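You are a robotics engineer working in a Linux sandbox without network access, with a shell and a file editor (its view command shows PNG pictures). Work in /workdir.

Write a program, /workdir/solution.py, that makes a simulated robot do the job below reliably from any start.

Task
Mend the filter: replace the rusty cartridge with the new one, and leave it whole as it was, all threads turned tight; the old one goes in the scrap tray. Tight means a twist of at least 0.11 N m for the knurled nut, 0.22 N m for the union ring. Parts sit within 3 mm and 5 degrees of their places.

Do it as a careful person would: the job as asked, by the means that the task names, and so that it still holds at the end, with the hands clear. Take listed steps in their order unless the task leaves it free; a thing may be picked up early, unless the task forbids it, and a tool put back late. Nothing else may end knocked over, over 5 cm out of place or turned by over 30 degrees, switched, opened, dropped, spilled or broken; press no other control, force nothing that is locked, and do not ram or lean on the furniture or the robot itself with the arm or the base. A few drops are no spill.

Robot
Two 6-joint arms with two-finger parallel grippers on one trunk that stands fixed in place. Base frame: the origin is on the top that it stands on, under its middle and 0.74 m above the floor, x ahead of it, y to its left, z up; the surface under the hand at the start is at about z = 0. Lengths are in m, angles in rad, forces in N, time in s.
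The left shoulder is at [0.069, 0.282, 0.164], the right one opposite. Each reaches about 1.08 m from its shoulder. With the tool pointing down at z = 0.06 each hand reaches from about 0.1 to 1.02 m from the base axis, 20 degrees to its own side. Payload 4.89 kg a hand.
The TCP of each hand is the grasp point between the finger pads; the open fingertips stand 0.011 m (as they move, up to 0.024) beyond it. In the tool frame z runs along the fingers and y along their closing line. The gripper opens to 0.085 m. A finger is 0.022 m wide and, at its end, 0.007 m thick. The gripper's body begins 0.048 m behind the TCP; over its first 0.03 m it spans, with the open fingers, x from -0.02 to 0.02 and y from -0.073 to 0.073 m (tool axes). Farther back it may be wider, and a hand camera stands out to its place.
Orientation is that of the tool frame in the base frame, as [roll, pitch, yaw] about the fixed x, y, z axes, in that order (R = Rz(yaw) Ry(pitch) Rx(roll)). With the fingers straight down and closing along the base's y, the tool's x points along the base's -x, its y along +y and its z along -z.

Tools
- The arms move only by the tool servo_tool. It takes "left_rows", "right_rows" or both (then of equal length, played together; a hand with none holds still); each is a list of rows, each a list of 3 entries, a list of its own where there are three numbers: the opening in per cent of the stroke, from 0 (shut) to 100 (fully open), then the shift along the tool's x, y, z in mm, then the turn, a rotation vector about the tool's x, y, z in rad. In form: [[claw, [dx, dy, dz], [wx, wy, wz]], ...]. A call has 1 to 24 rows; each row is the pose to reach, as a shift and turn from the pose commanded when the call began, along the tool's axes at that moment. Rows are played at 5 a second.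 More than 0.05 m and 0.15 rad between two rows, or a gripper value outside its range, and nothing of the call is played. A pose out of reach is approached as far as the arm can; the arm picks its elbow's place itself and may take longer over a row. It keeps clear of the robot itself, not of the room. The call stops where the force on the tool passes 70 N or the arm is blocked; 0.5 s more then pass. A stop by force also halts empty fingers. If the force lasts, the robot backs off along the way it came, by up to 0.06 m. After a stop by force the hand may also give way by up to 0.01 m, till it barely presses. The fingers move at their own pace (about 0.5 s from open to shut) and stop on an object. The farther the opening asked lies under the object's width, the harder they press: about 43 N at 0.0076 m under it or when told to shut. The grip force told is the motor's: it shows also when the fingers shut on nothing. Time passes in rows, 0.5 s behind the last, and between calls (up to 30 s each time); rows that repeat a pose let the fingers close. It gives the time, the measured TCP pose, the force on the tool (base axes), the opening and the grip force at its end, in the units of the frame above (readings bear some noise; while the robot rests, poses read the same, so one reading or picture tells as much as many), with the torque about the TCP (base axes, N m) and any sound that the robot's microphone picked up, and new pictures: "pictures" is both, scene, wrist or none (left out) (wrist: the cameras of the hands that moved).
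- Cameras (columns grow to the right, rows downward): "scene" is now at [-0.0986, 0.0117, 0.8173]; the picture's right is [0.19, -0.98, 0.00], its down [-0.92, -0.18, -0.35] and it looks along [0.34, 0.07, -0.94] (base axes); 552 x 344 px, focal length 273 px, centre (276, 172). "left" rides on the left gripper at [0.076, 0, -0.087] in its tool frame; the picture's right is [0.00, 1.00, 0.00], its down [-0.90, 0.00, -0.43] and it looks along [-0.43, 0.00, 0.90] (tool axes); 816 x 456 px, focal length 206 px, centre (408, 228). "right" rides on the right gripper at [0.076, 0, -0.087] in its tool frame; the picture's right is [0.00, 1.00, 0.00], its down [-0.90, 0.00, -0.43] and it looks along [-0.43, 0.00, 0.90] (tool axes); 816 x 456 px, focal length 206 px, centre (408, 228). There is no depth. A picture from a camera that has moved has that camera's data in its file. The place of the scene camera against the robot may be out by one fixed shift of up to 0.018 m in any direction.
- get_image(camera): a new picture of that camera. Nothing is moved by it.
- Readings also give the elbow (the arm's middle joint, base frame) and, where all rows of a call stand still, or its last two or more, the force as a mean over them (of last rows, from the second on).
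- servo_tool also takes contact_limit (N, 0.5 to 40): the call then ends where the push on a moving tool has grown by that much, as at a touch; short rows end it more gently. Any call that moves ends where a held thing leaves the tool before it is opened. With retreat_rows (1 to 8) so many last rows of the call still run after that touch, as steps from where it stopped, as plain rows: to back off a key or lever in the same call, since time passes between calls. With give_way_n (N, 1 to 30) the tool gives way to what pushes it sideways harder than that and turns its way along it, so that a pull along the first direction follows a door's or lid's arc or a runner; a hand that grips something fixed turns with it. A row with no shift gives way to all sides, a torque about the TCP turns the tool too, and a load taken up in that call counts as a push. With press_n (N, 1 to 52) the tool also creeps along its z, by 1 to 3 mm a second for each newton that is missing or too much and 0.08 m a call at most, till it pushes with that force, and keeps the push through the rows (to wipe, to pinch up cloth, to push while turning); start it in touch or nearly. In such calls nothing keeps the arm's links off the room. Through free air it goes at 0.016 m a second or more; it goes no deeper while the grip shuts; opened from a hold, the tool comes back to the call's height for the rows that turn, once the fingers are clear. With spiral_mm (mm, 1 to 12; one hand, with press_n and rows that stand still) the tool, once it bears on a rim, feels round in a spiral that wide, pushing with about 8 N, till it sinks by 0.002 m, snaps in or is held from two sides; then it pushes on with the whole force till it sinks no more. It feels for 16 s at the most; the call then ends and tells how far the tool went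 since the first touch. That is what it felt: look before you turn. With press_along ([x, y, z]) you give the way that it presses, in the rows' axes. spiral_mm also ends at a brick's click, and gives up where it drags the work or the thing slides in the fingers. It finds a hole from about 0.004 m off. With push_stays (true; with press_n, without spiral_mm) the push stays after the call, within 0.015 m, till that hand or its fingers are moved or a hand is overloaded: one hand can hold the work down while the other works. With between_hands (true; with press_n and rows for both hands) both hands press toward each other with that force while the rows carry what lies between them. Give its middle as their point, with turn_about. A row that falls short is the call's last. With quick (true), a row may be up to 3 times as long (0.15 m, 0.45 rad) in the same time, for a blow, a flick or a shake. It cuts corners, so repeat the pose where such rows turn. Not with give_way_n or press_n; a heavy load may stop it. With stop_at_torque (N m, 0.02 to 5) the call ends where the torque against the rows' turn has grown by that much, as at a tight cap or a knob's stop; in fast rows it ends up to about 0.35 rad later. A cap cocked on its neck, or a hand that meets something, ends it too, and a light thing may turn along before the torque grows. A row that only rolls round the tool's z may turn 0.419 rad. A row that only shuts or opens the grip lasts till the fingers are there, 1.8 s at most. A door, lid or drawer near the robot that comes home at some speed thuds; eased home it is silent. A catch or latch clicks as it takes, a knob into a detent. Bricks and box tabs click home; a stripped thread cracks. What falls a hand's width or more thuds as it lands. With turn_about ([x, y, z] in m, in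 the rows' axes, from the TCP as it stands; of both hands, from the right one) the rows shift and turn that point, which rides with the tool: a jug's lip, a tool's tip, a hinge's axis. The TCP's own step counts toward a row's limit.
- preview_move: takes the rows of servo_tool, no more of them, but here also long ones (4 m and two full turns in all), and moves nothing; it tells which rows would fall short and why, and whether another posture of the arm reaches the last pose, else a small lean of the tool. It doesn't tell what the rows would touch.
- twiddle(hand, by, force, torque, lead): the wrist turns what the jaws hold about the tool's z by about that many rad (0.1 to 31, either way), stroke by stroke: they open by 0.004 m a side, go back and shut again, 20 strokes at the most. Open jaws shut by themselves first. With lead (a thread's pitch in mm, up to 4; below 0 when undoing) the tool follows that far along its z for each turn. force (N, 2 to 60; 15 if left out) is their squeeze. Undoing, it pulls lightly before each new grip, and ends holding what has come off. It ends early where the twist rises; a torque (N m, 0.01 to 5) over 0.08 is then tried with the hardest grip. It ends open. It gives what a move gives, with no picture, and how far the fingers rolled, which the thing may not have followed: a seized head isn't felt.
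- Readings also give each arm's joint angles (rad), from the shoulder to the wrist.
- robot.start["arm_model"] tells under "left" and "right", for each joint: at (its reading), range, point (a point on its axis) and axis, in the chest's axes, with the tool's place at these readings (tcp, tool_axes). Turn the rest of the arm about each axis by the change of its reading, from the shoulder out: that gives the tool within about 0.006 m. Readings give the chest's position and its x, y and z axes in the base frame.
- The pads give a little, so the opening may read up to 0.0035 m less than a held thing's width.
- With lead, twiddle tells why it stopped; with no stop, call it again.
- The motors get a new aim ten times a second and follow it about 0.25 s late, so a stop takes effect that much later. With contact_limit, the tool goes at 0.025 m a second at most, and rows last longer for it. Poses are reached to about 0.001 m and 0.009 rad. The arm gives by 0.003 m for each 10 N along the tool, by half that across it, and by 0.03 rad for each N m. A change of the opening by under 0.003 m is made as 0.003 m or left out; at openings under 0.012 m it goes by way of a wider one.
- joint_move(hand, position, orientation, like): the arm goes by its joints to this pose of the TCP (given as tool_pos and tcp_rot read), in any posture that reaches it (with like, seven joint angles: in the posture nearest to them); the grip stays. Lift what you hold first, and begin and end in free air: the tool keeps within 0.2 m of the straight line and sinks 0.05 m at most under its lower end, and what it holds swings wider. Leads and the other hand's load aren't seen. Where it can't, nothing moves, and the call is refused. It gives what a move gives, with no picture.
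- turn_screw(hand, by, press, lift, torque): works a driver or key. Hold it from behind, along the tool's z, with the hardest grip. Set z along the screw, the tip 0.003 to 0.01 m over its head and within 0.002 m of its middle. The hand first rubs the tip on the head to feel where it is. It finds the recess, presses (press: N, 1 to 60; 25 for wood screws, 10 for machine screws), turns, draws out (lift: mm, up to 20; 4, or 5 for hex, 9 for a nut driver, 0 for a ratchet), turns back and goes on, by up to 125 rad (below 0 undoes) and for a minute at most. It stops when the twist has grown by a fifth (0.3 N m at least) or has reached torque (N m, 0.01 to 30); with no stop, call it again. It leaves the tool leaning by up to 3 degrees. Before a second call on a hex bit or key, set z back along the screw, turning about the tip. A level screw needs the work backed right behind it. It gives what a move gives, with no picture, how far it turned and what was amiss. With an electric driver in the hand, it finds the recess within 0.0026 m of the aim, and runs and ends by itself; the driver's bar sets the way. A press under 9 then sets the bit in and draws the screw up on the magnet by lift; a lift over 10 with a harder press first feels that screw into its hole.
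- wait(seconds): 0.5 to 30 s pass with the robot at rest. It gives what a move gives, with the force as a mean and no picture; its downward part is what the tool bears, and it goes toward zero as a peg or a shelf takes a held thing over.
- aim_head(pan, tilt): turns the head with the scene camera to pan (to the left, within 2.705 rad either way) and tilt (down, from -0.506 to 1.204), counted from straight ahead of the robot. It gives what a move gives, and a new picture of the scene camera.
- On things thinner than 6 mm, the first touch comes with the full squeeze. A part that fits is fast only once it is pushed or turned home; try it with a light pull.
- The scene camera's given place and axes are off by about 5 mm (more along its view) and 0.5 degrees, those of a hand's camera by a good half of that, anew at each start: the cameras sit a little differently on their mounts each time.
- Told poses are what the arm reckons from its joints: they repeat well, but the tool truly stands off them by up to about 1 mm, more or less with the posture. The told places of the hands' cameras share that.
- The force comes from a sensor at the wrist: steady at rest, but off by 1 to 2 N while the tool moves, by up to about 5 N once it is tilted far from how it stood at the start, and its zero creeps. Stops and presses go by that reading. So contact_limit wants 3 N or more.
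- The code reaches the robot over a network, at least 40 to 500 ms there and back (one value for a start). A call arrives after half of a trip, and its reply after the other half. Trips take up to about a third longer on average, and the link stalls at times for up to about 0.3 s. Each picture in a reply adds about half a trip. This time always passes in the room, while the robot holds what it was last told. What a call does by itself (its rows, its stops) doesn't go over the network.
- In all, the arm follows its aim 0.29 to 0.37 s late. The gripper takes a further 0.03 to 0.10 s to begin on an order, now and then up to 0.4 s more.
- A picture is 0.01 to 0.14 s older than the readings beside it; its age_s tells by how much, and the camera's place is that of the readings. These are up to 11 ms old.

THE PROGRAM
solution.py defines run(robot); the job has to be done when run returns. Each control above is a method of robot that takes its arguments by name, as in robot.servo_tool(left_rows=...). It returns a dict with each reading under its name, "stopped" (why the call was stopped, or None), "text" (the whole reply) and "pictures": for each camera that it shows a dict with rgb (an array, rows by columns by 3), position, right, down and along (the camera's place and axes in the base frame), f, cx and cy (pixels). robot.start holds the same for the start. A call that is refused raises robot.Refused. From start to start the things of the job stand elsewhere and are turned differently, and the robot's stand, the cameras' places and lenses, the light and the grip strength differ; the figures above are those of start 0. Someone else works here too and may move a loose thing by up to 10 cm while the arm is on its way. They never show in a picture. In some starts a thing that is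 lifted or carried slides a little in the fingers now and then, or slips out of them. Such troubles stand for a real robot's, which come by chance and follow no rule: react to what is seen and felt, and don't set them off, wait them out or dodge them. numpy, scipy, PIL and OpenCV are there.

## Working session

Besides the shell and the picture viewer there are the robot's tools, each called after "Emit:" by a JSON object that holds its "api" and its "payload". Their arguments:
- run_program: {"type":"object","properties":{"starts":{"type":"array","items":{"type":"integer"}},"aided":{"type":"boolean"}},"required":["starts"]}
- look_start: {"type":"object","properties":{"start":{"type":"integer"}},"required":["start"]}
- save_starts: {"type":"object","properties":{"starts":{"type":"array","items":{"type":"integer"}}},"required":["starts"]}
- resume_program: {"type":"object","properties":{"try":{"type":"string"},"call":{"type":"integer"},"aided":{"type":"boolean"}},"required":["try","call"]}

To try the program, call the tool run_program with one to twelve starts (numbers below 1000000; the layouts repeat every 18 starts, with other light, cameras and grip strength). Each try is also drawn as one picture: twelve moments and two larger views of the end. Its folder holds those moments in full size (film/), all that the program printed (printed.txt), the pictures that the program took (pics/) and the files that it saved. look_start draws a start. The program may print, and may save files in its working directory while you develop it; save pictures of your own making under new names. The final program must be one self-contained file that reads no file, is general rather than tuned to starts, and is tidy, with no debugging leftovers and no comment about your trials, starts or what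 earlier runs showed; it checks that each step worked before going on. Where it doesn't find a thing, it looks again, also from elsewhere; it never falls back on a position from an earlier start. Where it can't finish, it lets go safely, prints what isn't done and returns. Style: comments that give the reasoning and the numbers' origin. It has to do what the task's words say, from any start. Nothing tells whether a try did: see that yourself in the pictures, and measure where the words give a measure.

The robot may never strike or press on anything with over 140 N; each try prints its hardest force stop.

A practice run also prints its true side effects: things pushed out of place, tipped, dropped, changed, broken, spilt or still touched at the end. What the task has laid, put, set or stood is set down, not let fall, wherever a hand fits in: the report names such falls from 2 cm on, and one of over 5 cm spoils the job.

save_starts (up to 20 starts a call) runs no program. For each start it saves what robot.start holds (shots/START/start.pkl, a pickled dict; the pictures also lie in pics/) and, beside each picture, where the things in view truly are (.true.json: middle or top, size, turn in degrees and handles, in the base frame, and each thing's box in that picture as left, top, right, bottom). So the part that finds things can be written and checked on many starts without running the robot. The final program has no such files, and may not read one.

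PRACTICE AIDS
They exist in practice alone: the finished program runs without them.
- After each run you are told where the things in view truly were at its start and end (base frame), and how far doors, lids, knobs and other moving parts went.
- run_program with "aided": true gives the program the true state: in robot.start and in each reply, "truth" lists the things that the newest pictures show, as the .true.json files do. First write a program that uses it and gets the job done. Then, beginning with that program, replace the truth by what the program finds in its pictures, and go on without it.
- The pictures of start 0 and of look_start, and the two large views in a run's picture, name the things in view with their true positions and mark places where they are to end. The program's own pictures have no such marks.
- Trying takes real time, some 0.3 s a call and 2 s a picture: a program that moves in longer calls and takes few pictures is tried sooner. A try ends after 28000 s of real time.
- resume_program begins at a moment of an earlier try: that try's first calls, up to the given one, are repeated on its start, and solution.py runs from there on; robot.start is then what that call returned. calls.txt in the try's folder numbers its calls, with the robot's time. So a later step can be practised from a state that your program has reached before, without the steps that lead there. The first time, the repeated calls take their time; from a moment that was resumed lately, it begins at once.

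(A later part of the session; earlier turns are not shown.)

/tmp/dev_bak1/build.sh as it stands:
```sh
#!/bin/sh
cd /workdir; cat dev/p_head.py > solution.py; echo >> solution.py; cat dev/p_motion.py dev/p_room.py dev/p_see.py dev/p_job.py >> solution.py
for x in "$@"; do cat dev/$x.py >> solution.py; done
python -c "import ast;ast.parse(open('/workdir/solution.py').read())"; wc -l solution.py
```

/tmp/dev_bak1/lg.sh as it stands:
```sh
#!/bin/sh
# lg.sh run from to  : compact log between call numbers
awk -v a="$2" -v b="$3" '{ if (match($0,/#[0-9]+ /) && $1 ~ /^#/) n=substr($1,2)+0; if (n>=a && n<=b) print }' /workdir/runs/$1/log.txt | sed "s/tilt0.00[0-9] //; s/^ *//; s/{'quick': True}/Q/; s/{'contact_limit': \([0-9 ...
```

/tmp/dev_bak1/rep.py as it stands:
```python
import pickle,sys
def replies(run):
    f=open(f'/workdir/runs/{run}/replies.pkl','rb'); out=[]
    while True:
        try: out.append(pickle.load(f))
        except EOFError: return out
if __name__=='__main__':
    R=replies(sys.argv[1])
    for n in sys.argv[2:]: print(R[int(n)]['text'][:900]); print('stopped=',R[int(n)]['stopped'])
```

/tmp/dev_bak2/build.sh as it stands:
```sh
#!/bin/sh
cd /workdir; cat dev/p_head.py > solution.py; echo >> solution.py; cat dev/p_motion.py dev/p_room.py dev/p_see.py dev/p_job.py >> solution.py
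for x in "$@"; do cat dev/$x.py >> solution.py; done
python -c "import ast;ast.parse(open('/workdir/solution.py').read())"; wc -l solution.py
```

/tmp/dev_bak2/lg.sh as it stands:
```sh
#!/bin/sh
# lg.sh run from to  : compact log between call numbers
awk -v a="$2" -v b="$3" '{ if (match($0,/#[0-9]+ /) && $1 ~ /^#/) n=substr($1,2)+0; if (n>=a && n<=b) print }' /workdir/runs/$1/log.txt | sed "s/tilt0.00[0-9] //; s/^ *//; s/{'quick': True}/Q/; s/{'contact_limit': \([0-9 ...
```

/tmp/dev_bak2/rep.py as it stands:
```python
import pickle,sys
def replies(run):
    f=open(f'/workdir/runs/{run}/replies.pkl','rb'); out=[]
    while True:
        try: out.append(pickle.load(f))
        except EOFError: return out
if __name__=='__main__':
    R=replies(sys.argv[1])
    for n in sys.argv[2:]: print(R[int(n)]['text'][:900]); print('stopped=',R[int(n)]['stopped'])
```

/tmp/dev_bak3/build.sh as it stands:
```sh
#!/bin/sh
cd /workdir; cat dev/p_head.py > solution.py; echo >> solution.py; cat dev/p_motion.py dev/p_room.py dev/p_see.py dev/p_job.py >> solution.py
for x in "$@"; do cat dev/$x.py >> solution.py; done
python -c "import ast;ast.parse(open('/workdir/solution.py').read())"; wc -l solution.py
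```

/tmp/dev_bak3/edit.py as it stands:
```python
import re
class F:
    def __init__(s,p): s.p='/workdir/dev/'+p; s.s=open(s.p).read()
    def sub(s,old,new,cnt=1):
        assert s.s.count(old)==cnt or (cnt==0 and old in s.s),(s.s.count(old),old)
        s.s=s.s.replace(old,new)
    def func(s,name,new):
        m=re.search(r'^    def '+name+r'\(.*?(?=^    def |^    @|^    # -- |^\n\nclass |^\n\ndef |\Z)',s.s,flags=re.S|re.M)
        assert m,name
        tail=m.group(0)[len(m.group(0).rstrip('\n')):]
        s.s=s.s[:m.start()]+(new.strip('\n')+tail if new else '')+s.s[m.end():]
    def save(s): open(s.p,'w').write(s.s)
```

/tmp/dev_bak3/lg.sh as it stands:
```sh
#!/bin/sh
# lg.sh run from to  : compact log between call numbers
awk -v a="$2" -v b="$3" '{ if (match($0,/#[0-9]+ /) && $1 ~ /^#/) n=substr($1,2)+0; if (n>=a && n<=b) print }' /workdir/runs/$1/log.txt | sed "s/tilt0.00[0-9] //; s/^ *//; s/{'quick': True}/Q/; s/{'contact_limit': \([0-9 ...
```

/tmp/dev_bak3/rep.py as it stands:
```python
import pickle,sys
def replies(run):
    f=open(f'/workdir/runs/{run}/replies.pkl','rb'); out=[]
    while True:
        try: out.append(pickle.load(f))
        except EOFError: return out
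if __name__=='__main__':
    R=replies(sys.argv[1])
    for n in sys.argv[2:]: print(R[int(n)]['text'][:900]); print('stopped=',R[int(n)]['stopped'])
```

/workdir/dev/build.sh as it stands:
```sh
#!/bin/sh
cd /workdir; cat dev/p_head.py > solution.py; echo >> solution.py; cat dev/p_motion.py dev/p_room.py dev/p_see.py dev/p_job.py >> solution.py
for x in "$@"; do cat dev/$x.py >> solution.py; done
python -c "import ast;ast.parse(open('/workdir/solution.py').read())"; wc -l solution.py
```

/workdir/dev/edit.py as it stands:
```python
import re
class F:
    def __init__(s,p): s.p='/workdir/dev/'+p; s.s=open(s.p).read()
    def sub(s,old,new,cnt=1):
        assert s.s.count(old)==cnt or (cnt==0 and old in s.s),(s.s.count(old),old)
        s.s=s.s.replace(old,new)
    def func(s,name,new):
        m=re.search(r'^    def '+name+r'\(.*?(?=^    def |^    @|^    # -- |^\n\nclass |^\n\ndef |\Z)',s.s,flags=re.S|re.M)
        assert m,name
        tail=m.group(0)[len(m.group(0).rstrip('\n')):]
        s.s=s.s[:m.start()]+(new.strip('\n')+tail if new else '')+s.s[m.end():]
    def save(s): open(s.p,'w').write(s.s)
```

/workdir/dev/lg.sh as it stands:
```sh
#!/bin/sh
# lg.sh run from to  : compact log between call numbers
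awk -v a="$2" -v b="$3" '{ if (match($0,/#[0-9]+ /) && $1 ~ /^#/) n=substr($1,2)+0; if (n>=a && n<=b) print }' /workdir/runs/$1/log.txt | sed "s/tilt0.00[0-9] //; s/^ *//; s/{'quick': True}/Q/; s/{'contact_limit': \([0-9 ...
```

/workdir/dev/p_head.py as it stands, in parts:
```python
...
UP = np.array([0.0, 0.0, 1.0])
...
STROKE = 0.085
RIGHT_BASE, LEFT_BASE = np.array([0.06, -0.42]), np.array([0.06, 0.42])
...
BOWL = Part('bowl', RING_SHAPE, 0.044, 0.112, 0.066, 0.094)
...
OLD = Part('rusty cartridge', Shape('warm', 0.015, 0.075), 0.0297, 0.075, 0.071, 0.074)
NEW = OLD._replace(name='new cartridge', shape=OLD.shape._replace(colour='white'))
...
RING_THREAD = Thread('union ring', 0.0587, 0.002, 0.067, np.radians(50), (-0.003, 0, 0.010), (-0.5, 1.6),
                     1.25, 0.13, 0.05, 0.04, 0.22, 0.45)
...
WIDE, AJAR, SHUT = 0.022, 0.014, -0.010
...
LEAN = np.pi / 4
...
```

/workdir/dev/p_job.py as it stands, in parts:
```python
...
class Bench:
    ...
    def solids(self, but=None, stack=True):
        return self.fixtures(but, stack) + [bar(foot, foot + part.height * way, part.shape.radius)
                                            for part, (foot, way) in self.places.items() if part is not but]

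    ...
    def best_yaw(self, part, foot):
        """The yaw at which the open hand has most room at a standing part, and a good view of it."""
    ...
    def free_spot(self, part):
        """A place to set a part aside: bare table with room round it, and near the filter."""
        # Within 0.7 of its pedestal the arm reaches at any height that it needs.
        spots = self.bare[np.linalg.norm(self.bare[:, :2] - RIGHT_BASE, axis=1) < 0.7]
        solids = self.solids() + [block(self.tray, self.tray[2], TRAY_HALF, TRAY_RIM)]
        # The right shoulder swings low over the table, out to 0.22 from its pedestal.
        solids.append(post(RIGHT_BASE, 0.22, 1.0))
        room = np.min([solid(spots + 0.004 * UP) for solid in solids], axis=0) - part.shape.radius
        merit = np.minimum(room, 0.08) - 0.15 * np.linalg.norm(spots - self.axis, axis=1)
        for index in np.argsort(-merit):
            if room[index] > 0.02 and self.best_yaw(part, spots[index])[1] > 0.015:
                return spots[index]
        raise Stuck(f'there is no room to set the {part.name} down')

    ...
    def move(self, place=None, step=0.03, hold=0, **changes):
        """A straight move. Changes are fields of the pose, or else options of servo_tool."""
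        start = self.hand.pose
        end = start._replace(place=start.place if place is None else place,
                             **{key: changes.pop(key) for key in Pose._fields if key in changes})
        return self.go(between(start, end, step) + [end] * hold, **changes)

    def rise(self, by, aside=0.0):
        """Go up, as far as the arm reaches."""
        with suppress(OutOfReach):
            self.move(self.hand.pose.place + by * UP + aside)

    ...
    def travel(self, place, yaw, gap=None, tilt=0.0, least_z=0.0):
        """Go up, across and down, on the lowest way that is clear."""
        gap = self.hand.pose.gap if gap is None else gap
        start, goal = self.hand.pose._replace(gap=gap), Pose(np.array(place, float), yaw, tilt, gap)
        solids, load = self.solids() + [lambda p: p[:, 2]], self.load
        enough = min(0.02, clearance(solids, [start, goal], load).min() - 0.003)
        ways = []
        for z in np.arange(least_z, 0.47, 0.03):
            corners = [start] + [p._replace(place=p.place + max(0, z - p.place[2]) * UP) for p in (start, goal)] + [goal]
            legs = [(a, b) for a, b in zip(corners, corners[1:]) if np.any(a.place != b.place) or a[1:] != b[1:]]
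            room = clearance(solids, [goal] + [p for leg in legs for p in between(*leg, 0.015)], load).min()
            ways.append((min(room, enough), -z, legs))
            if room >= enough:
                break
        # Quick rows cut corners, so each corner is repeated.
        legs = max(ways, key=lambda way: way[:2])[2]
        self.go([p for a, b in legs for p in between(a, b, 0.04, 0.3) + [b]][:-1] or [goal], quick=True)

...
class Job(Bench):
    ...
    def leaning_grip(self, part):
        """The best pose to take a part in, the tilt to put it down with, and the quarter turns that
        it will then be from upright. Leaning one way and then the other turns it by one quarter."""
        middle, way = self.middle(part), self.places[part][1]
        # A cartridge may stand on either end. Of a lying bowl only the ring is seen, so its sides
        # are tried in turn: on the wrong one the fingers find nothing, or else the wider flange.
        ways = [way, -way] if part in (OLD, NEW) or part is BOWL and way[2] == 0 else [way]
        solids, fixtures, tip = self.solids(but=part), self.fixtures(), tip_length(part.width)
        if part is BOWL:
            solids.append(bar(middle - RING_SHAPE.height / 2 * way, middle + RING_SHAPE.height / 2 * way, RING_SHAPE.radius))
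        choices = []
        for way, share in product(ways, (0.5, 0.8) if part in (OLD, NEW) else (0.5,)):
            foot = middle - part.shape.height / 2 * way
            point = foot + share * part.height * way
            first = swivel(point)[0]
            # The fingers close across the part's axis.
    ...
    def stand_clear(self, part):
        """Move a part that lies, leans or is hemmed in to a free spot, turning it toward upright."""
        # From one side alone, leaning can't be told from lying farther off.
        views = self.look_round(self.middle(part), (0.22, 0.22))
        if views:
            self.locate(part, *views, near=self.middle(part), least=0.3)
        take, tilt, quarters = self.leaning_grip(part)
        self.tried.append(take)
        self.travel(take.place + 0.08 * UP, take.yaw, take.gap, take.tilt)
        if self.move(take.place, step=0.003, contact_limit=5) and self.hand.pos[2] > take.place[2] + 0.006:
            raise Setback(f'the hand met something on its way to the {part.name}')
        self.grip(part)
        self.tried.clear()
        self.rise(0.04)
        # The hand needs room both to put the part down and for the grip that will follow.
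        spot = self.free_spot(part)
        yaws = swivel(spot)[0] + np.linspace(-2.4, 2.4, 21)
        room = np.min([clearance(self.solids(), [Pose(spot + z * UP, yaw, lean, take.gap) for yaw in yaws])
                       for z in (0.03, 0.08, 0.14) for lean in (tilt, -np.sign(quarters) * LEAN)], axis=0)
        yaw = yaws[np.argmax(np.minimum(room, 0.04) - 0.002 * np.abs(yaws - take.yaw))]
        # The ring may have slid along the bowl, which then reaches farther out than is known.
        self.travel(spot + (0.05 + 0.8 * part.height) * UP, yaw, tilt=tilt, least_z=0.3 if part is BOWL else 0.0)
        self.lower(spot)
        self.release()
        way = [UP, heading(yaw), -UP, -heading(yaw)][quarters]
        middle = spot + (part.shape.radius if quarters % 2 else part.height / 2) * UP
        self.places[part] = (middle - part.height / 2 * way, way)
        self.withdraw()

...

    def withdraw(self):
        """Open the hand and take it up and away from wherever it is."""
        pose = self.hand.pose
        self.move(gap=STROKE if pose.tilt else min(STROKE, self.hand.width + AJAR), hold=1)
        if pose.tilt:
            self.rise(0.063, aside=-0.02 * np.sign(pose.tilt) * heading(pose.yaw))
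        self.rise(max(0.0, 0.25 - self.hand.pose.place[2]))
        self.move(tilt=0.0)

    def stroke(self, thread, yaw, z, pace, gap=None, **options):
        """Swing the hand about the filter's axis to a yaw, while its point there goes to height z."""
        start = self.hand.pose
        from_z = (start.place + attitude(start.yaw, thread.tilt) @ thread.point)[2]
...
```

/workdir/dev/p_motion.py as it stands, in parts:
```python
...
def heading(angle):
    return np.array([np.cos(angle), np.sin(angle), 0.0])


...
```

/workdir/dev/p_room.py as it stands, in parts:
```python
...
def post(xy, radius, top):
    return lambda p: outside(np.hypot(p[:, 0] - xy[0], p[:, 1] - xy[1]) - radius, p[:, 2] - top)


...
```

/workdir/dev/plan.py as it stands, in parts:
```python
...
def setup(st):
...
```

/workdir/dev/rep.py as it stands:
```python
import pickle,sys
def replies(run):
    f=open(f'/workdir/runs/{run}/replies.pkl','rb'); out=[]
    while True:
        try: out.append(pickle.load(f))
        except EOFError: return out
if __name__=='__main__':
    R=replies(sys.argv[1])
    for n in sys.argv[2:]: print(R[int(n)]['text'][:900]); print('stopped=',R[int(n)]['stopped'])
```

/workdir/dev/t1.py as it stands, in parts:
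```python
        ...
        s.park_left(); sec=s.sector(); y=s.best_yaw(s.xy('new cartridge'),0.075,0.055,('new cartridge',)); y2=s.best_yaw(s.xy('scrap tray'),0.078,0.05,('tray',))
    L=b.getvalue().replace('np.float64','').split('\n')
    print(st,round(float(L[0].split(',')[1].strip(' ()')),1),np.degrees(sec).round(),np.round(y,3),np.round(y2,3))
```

```bash
cd /workdir; dev/lg.sh 023_start3 138 171 190 | grep -v '^#1[45][0-9] picture\|^score\|on_filter' | head -70; cat runs/023_start5/printed.txt | cut -c1-300; cat runs/023_start0/printed.txt | cut -c1-300
```

```text
#138 t263.5 r6 Q p[93.4 175.9 219.7] yaw0.505 w60.5/0 F[0.7 -0.1 -0.2] Tz0.000 
#139 picture 25
#140 t265.6 r6 Q p[93.3 175.9 220.1] yaw2.077 w60.5/0 F[0.1 0.3 -0.7] Tz-0.010 
#142 t267.8 r6 Q p[93.1 176.0 220.1] yaw-2.639 w60.5/0 F[0.3 0.3 0.2] Tz-0.010 
locate(bowl, view24, view25, view26, view27, near=[93.5 175.9 29.4], least=0.3000) -> 1.0789 cpu1.4
= bowl [94.4 176.3 29.4] 1.08 LYING [-0.97 0.26 0.00] err [-0.6 0.3 0.4] (truth#143 tilt 90)
leaning_grip(bowl) -> (([40.9 190.6 37.7],2.8798,-0.7854,0.0660),0.7854,0) 
#144 t274.6 r21 Q p[41.5 190.6 117.8] yaw2.877 tilt0.787 w66.3/0 F[-0.4 -0.8 0.4] Tz0.190 
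#145 t280.1 r24 CL5 p[41.6 190.3 46.2] yaw2.877 tilt0.786 w66.3/0 F[-0.4 -0.5 -0.1] Tz0.140 
#146 t281.5 r3 CL5 p[40.6 191.2 38.1] yaw2.879 tilt0.784 w66.3/0 F[-0.7 -0.3 -0.1] Tz0.140 
#147 t282.6 r2  p[40.5 191.3 38.5] yaw2.877 tilt0.784 w44.0/27 F[-0.8 -0.8 3.2] Tz0.150 
#148 t283.8 r2  p[41.1 190.2 77.2] yaw2.878 tilt0.782 w44.0/27 F[-0.1 -0.1 -0.9] Tz0.090 
free_spot(bowl) -> [30.0 180.0 0.0] 
#149 t285.4 r19 Q p[40.6 190.6 233.0] yaw2.880 tilt0.785 w34.4/0 F[-0.5 0.0 -0.6] Tz0.080 STOP5 the held thing left the tool; the commanded pose is now the measured one
!! Setback the bowl has slipped from the fingers
>> Setback: the bowl has slipped from the fingers.
recover()
#150 t286.5 r2  p[40.7 190.7 233.0] yaw2.880 tilt0.787 w85.3/0 F[-0.5 -0.2 -0.2] Tz0.110 
#151 t287.9 r3  p[21.5 196.1 295.7] yaw2.880 tilt0.786 w85.3/0 F[-0.7 -1.1 -0.8] Tz0.190 
#152 t288.9 r1  p[20.8 195.6 296.6] yaw2.880 tilt0.787 w85.3/0 F[-0.7 -0.6 0.1] Tz0.140 
#153 t290.8 r6  p[21.0 195.5 296.2] yaw2.880 w85.3/0 F[0.2 -0.1 0.3] Tz0.000 
take_stock()
#154 t292.6 r5 Q p[190.2 149.9 239.9] yaw1.568 w60.5/0 F[-0.2 -0.2 -0.1] Tz0.010 
locate(bowl, view28, least=0.5000) -> 1.0924 cpu1.2
= bowl [95.3 170.8 29.4] 1.09 LYING [-0.97 0.26 0.00] err [0.3 -0.2 0.4] (truth#155 tilt 90)
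locate(new cartridge, view28, least=0.5000) -> 0.0000 cpu3.6
#156 t300.2 r10 Q p[239.9 -80.1 339.9] yaw-0.002 w60.5/0 F[-0.4 -0.1 -0.4] Tz-0.010 
locate(new cartridge, view29, least=0.5000) -> 0.9999 
= new cartridge [277.7 -47.9 37.5] 1.00  err [0.7 -0.9 -0.5] (truth#157 tilt 0)
fetch(bowl)
stand_clear(bowl)
#158 t302.9 r8 Q p[95.0 170.7 219.8] yaw-1.072 w60.5/0 F[0.1 -0.1 0.0] Tz0.000 
#160 t305.3 r6 Q p[95.0 170.7 219.7] yaw0.503 w60.5/0 F[-0.2 -0.2 -0.1] Tz0.000 
#161 picture 31
#162 t307.7 r6 Q p[95.0 170.7 219.5] yaw2.074 w60.5/0 F[-0.2 -0.6 -0.1] Tz0.000 
#163 picture 32
#164 t309.9 r6 Q p[95.8 170.7 220.1] yaw-2.638 w60.5/0 F[0.4 0.0 -0.2] Tz-0.010 
#165 picture 33
locate(bowl, view30, view31, view32, view33, near=[95.3 170.8 29.4], least=0.3000) -> 1.0950 cpu1.2
= bowl [94.9 171.1 29.4] 1.10 LYING [-0.97 0.26 0.00] err [-0.1 0.1 0.4] (truth#165 tilt 90)
leaning_grip(bowl) -> (([41.5 185.4 37.7],2.8798,-0.7854,0.0660),0.7854,0) 
#166 t316.4 r21 Q p[41.6 185.6 117.5] yaw2.879 tilt0.789 w66.3/0 F[-0.4 -0.5 0.4] Tz0.150 
#167 t322.0 r24 CL5 p[41.7 185.8 46.5] yaw2.879 tilt0.787 w66.3/0 F[-0.5 -0.6 0.3] Tz0.160 
#168 t323.3 r3 CL5 p[41.3 185.8 38.2] yaw2.877 tilt0.789 w66.3/0 F[-0.4 -0.4 0.9] Tz0.140 
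#169 t324.5 r2  p[41.3 185.4 38.4] yaw2.879 tilt0.789 w43.7/27 F[-0.4 0.8 3.1] Tz0.140 
#170 t325.6 r2  p[41.4 184.8 77.7] yaw2.878 tilt0.787 w43.7/28 F[-0.2 -0.1 -0.9] Tz0.080 
free_spot(bowl) -> [30.0 180.0 0.0] 
#171 t327.3 r19 Q p[41.7 185.9 251.4] yaw2.880 tilt0.777 w34.4/0 F[0.2 -0.8 -0.2] Tz0.150 STOP5 the held thing left the tool; the commanded pose is now the measured one heard: thud
!! Setback the bowl has slipped from the fingers
>> Setback: the bowl has slipped from the fingers.
recover()
#94 bowl fell [190 172 26] tilt 96 ring [190 143 30] 103 -> 392s  223 9] 0 ['#137 the hand fell short of its goal.', '#189 the hand fell short of its goal.', '#245 the hand fell short of its goal.']
end #319 t=598
#27 new fell [217 26 38] tilt 0 -> 17s 8] tilt 0 
#43 new fell [268 46 15] tilt 90 -> 206s 8] tilt 0 ['#81 the hand fell short of its goal.']
#145 new fell [43 169 38] tilt 0 -> 20s 8] tilt 0 
#160 new fell [43 170 38] tilt 0 -> 23s 8] tilt 0 
#178 new fell [60 155 15] tilt 90 -> 191s  tilt 180 ['#215 the new cartridge has slipped from the fingers.']
end #278 t=536
```

```bash
cd /workdir; for n in 137 189 245; do dev/lg.sh 023_start5 $((n-2)) $n 230 | grep -v picture | tail -8; echo; done; dev/lg.sh 023_start0 79 81 230 | tail -8; cat dev/plan.py
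```

```text
#135 t272.4 r2  p[206.0 232.9 37.4] yaw0.787 tilt0.785 w43.2/28 F[-0.3 1.1 0.9] Tz0.100 
#136 t273.6 r2  p[206.1 232.8 78.1] yaw0.785 tilt0.787 w43.2/28 F[-0.4 0.3 -0.9] Tz0.050 
free_spot(bowl) -> [190.0 220.0 0.0] 
#137 t276.2 r22 Q p[205.5 230.9 286.6] yaw0.784 tilt0.780 w43.2/36 F[0.0 1.4 -0.4] Tz0.100 
!! OutOfReach the hand fell short of its goal
>> Setback: the hand fell short of its goal.
recover()

#187 t370.1 r2  p[184.0 225.3 38.1] yaw1.048 tilt0.784 w43.2/29 F[-0.2 1.1 1.6] Tz0.030 
#188 t371.3 r2  p[184.2 225.3 78.0] yaw1.050 tilt0.780 w43.2/29 F[0.0 0.7 0.6] Tz0.030 
free_spot(bowl) -> [190.0 220.0 0.0] 
#189 t373.3 r21 Q p[183.4 223.9 274.8] yaw1.042 tilt0.785 w43.2/29 F[-0.2 1.0 0.0] Tz0.070 
!! OutOfReach the hand fell short of its goal
>> Setback: the hand fell short of its goal.
recover()

#243 t470.9 r2  p[202.2 229.1 38.4] yaw0.787 tilt0.789 w43.5/32 F[0.6 2.3 0.7] Tz0.090 
#244 t472.1 r2  p[202.0 229.0 77.8] yaw0.786 tilt0.787 w43.5/32 F[0.7 1.5 -1.4] Tz0.050 
free_spot(bowl) -> [190.0 220.0 0.0] 
#245 t474.2 r22 Q p[202.0 227.0 294.9] yaw0.785 tilt0.784 w43.5/33 F[0.8 1.5 -1.1] Tz0.060 
!! OutOfReach the hand fell short of its goal
>> Setback: the hand fell short of its goal.
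recover()

#79 t147.7 r2  p[57.9 164.0 26.6] yaw0.518 tilt0.785 w29.3/36 F[0.6 -1.0 0.9] Tz-0.100 
#80 t149.1 r2  p[57.8 163.9 67.0] yaw0.518 tilt0.783 w29.3/36 F[0.7 -1.3 0.2] Tz-0.140 
free_spot(new cartridge) -> [50.0 160.0 0.0] 
#81 t153.6 r24 Q p[52.0 160.5 450.2] yaw-0.013 tilt0.611 w28.9/36 F[0.5 0.1 -0.3] Tz0.020 
!! OutOfReach the hand fell short of its goal
>> Setback: the hand fell short of its goal.
recover()
import sys,os,json,numpy as np
sys.path[:0]=['/workdir','/workdir/dev']; os.chdir('/tmp')
import solution as S
from mock import Mock
def setup(st):
    m=Mock(st); m.r['stopped']=None
    T={t['name']:t for t in m.start['truth']}
    j=S.Job(m); j.axis=np.array([*T['rusty cartridge']['centre'][:2],0]); j.ports=-np.pi/2
    tr=T['scrap tray']; j.tray=np.array([*(tr.get('top') or tr['centre'])[:2],np.radians(tr['yaw'])])
    L=T['leaflet']; f=np.radians(L['yaw']-90); c=np.array(L['centre'][:2])+0.0965*np.array([np.cos(f),np.sin(f)]); j.leaflet=[S.easel(*c,f)]
    j.places[S.NEW]=(np.array([*T['new cartridge']['centre'][:2],0]),S.UP)
    sp=S.grid([*S.TABLE_MIDDLE,0],[*S.TABLE_REACH,0],[.02,.02,1]); j.bare=sp[(sp[:,0]<.5)&(sp[:,0]>.05)&(abs(sp[:,1])<.4)]
    return j,m
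if __name__=='__main__':
  for st in range(18):
    try: j,m=setup(st)
    except KeyError as e: print(st,'no',e); continue
    sec=j.sector(S.RING_THREAD); o=f'{st} axis {j.axis[:2]} ring {sec[1]:.2f}-{sec[2]:.2f}'
    for p in (S.BOWL,S.NUT,S.DISC):
        j.seated.remove(p); f=j.free_spot(p); j.places[p]=(f,S.UP); o+=f' {p.name[-4:]} {np.round(f[:2],2)}'
    j.seated.clear(); o+=' rooms '+' '.join(f'{1000*j.best_yaw(p,j.places[p][0])[1]:.0f}' for p in j.places)
    print(o)
```

```bash
cd /workdir; python dev/rep.py 023_start5 137 | cut -c1-900 | head -30;  python dev/rep.py 023_start0 81 | cut -c1-900 | head -30; python dev/rep.py 023_start3 149 | cut -c1-600 | head -12
```

```text
time: 276.2
left_tool_pos: [-0.2212, 0.3426, 0.7003]
left_tcp_rot: [3.14, -0.002, 0.742]
left_contact_force: [0.4, -0.6, 0.2]
left_ft_torque: [0.07, 0.05, 0.01]
left_grip_width: 0.0851
left_grip_force: 0.0
left_joint angles: [2.396, -0.023, 0.0, 0.468, 0.443, 1.573, -0.002]
left_elbow: [0.0619, 0.4311, 0.5891]
right_tool_pos: [0.2055, 0.2309, 0.2866]
right_tcp_rot: [3.137, -0.78, -2.354]
right_contact_force: [0.0, 1.4, -0.4]
right_ft_torque: [-0.14, -0.03, 0.1]
right_grip_width: 0.0432
right_grip_force: 35.8
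right_joint angles: [1.073, 1.101, 0.0, 0.019, 0.361, 1.367, 0.206]
right_elbow: [0.235, -0.0841, 0.357]
right hand out of reach, approached as far as the arm can: row 6 (row 6: joint 3 at its end (1 is at the shoulder); short by 0.014 m and 0.0 rad)
right joints allow a turn about the tool's z of: [2.793, -3.142]
chest position: [0.0, -0.0001, 0.164]
chest axes: [[1.0, 0.0, 0.0], [0
stopped= None
time: 153.6
left_tool_pos: [-0.2214, 0.342, 0.7]
left_tcp_rot: [3.14, -0.002, 0.743]
left_contact_force: [0.0, -0.4, 0.1]
left_ft_torque: [0.05, 0.01, 0.0]
left_grip_width: 0.0851
left_grip_force: 0.1
left_joint angles: [2.396, -0.024, 0.0, 0.473, 0.447, 1.573, -0.002]
left_elbow: [0.0631, 0.432, 0.5889]
right_tool_pos: [0.052, 0.1605, 0.4502]
right_tcp_rot: [-3.137, 0.611, 3.131]
right_contact_force: [0.5, 0.1, -0.3]
right_ft_torque: [0.01, 0.04, 0.02]
right_grip_width: 0.0289
right_grip_force: 36.0
right_joint angles: [1.593, 0.243, 0.0, 1.136, 1.349, 2.182, 1.614]
right_elbow: [0.0508, -0.318, 0.577]
right hand out of reach, approached as far as the arm can: row 17 (row 17: the arm would meet the robot's body; short by 0.001 m and 0.192 rad)
right joints allow a turn about the tool's z of: [1.396, -4.538]
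chest position: [-0.0001, -0.0, 0.164]
chest axes: [[1.0, 0.0, 0.0], [0.0, 1.0, 
stopped= None
time: 285.4
left_tool_pos: [-0.2215, 0.3417, 0.6998]
left_tcp_rot: [-3.141, -0.004, 0.743]
left_contact_force: [0.2, -0.8, 0.3]
left_ft_torque: [0.11, 0.02, 0.01]
left_grip_width: 0.0853
left_grip_force: 0.0
left_joint angles: [2.395, -0.023, 0.0, 0.469, 0.445, 1.571, -0.003]
left_elbow: [0.0619, 0.431, 0.589]
right_tool_pos: [0.0406, 0.1906, 0.233]
right_tcp_rot: [3.14, -0.785, -0.26]
right_contact_force: [-0.5, 0.0, -0.6]
```

```bash
cd /workdir/dev; cp -r /workdir/dev /tmp/dev_bak4; python - <<'E'
from edit import F
f=F('p_job.py')
f.sub("""        # The right shoulder swings low over the table, out to 0.22 from its pedestal.
        solids.append(post(RIGHT_BASE, 0.22, 1.0))
""","""        # The right shoulder swings low over the table, out to 0.22 from its pedestal. Near the trunk
        # and the left pedestal there is no room to lean the hand, should the part fall over.
        solids += [post(RIGHT_BASE, 0.22, 1.0), post((0, 0), 0.13, 1.0), post(LEFT_BASE, 0.2, 1.0)]
""")
f.sub('''        """Go up, across and down, on the lowest way that is clear."""''','''        """Go up, across with the fingers down, and down, on the lowest way that is clear."""''')
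f.sub("""            corners = [start] + [p._replace(place=p.place + max(0, z - p.place[2]) * UP) for p in (start, goal)] + [goal]
""","""            tops = [p._replace(place=p.place + max(0, z - p.place[2]) * UP, tilt=0.0) for p in (start, goal)]
            corners = [start, *tops, goal]
""")
f.sub("""        ways = [way, -way] if part in (OLD, NEW) or part is BOWL and way[2] == 0 else [way]
""","""        ways = [way, -way] if part in (OLD, NEW) or part is BOWL and way[2] < 0.5 else [way]
""")
f.func('withdraw','''    def withdraw(self):
        """Open the hand and take it up and away from wherever it is."""
        pose = self.hand.pose
        if pose.tilt > (LEAN + RING_THREAD.tilt) / 2:
            # From the ring, the way out is the way in.
            self.move(gap=STROKE, hold=1)
            self.rise(0.063, aside=-0.02 * heading(pose.yaw))
        elif self.hand.width > pose.gap + 0.003:
            self.move(gap=min(STROKE, self.hand.width + AJAR), hold=1)
        self.rise(max(0.0, 0.25 - self.hand.pose.place[2]))
        self.move(tilt=0.0)
''')
f.save()
E
./build.sh; cd /workdir; python dev/plan.py 2>&1 | head -30
```

```text
1329 solution.py
0 axis [0.19 0.15] ring 1.32-2.54 bowl [ 0.39 -0.16]  nut [0.27 0.04] disc [0.09 0.16] rooms 61 81 27 27
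1 axis [0.19 0.15] ring 1.55-2.72 bowl [0.31 0.2 ]  nut [ 0.31 -0.12] disc [ 0.43 -0.14] rooms 28 60 62 63
2 axis [0.19 0.15] ring 1.37-2.60 bowl [0.29 0.  ]  nut [0.31 0.12] disc [ 0.31 -0.2 ] rooms 44 92 27 60
3 axis [0.19 0.15] ring 0.97-2.19 bowl [ 0.41 -0.08]  nut [0.21 0.02] disc [0.09 0.16] rooms 43 75 32 27
4 axis [0.19 0.1 ] ring 0.92-1.86 bowl [ 0.33 -0.16]  nut [0.23 0.22] disc [ 0.47 -0.14] rooms 27 99 30 42
5 axis [0.19 0.05] ring 1.40-2.62 bowl [ 0.31 -0.08]  nut [0.25 0.2 ] disc [ 0.19 -0.12] rooms 27 95 63 33
6 axis [0.19 0.15] ring 2.07-2.72 bowl [0.31 0.  ]  nut [0.31 0.1 ] disc [ 0.35 -0.12] rooms 25 51 25 54
7 axis [0.09 0.15] ring 1.77-2.71 bowl [0.21 0.14]  nut [ 0.27 -0.18] disc [0.23 0.22] rooms 28 47 49 16
8 axis [0.19 0.15] ring 0.97-2.19 bowl [0.27 0.  ]  nut [ 0.37 -0.08] disc [0.29 0.24] rooms 29 91 42 26
9 axis [0.19 0.15] ring 0.97-1.72 bowl [0.25 0.  ]  nut [ 0.37 -0.06] disc [0.29 0.1 ] rooms 26 88 42 26
10 axis [0.19 0.15] ring 1.72-2.72 bowl [ 0.23 -0.02]  nut [ 0.37 -0.08] disc [0.29 0.18] rooms 27 88 56 26
11 axis [0.19 0.05] ring 1.40-2.62 bowl [ 0.25 -0.1 ]  nut [0.29 0.24] disc [0.19 0.18] rooms 32 88 18 29
12 axis [0.19 0.15] ring 1.08-2.31 bowl [ 0.35 -0.14]  nut [0.29 0.24] disc [0.19 0.02] rooms 18 75 30 40
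13 axis [0.19 0.1 ] ring 1.04-2.27 bowl [0.29 0.24]  nut [0.29 0.14] disc [ 0.19 -0.02] rooms 54 77 26 28
14 axis [0.19 0.15] ring 1.14-2.37 bowl [ 0.41 -0.06]  nut [0.21 0.02] disc [ 0.37 -0.18] rooms 36 65 32 52
15 axis [0.19 0.15] ring 1.49-2.72 bowl [ 0.27 -0.16]  nut [0.29 0.24] disc [0.29 0.14] rooms 19 95 36 29
16 axis [0.14 0.15] ring 1.57-2.80 bowl [ 0.31 -0.06]  nut [0.27 0.06] disc [0.25 0.16] rooms 4 96 28 30
17 axis [0.19 0.1 ] ring 0.92-1.57 bowl [0.29 0.22]  nut [ 0.33 -0.24] disc [0.09 0.16] rooms 29 75 51 25
```

```bash
cd /workdir; cat > /tmp/t16.py <<'E'
import sys; sys.path.insert(0,'/workdir/dev')
from plan import *
for st in range(18):
    j,m=setup(st); print(st, np.round(j.places[S.NEW][0][:2],3), np.round(j.tray,2), [round(x,3) for x in j.best_yaw(S.NEW,j.places[S.NEW][0])], end=' ')
    j.seated.clear(); print([round(x,3) for x in j.best_yaw(S.NEW,j.places[S.NEW][0])])
E
python /tmp/t16.py | sed 's/np.float64//g' | head -20
```

```text
0 [ 0.227 -0.025] [ 0.21 -0.18 -1.57] [(1.615), (0.081)] [(1.615), (0.081)]
1 [ 0.139 -0.001] [0.26 0.02 0.4 ] [(2.776), (0.028)] [(2.776), (0.028)]
2 [0.285 0.224] [ 0.17 -0.11 -0.84] [(1.608), (0.041)] [(1.608), (0.044)]
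3 [ 0.277 -0.047] [ 0.21 -0.18 -1.57] [(1.49), (0.062)] [(1.49), (0.062)]
4 [0.257 0.015] [ 0.14 -0.1   0.03] [(1.623), (0.027)] [(1.623), (0.027)]
5 [ 0.054 -0.092] [ 0.21 -0.28 -1.57] [(1.551), (0.027)] [(1.551), (0.027)]
6 [ 0.196 -0.003] [ 0.16 -0.13  2.76] [(1.517), (0.052)] [(1.517), (0.052)]
7 [0.121 0.226] [ 0.15 -0.04 -2.91] [(3.74), (0.019)] [(3.93), (0.028)]
8 [0.292 0.163] [ 0.21 -0.18 -1.57] [(0.978), (0.029)] [(1.548), (0.029)]
9 [0.256 0.18 ] [ 0.21 -0.18 -1.57] [(2.942), (0.01)] [(3.132), (0.026)]
10 [0.118 0.159] [ 0.21 -0.18 -1.57] [(0.48), (0.01)] [(0.29), (0.027)]
11 [ 0.067 -0.095] [ 0.21 -0.28 -1.57] [(1.507), (0.032)] [(1.507), (0.032)]
12 [0.048 0.163] [ 0.17 -0.1   1.59] [(1.551), (0.018)] [(1.551), (0.018)]
13 [ 0.216 -0.094] [ 0.21 -0.23 -1.57] [(1.507), (0.054)] [(1.507), (0.054)]
14 [ 0.283 -0.035] [ 0.21 -0.18 -1.57] [(1.502), (0.073)] [(1.502), (0.073)]
15 [0.078 0.138] [0.25 0.01 0.09] [(1.487), (0.019)] [(1.487), (0.019)]
16 [0.077 0.067] [ 0.13 -0.08  1.45] [(2.019), (0.004)] [(2.019), (0.004)]
17 [0.282 0.066] [ 0.25 -0.09 -2.13] [(2.03), (0.029)] [(1.65), (0.029)]
```

```bash
cd /workdir; python dev/mkdrop.py "{0:'bowl',3:'bowl',4:'bowl',5:'bowl',6:'bowl',15:'bowl',7:'rusty',13:'new',11:'new',10:'disc',12:'bowl',16:'nut'}" 420 3; dev/build.sh shim droptest
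```

```text
1500 solution.py
```

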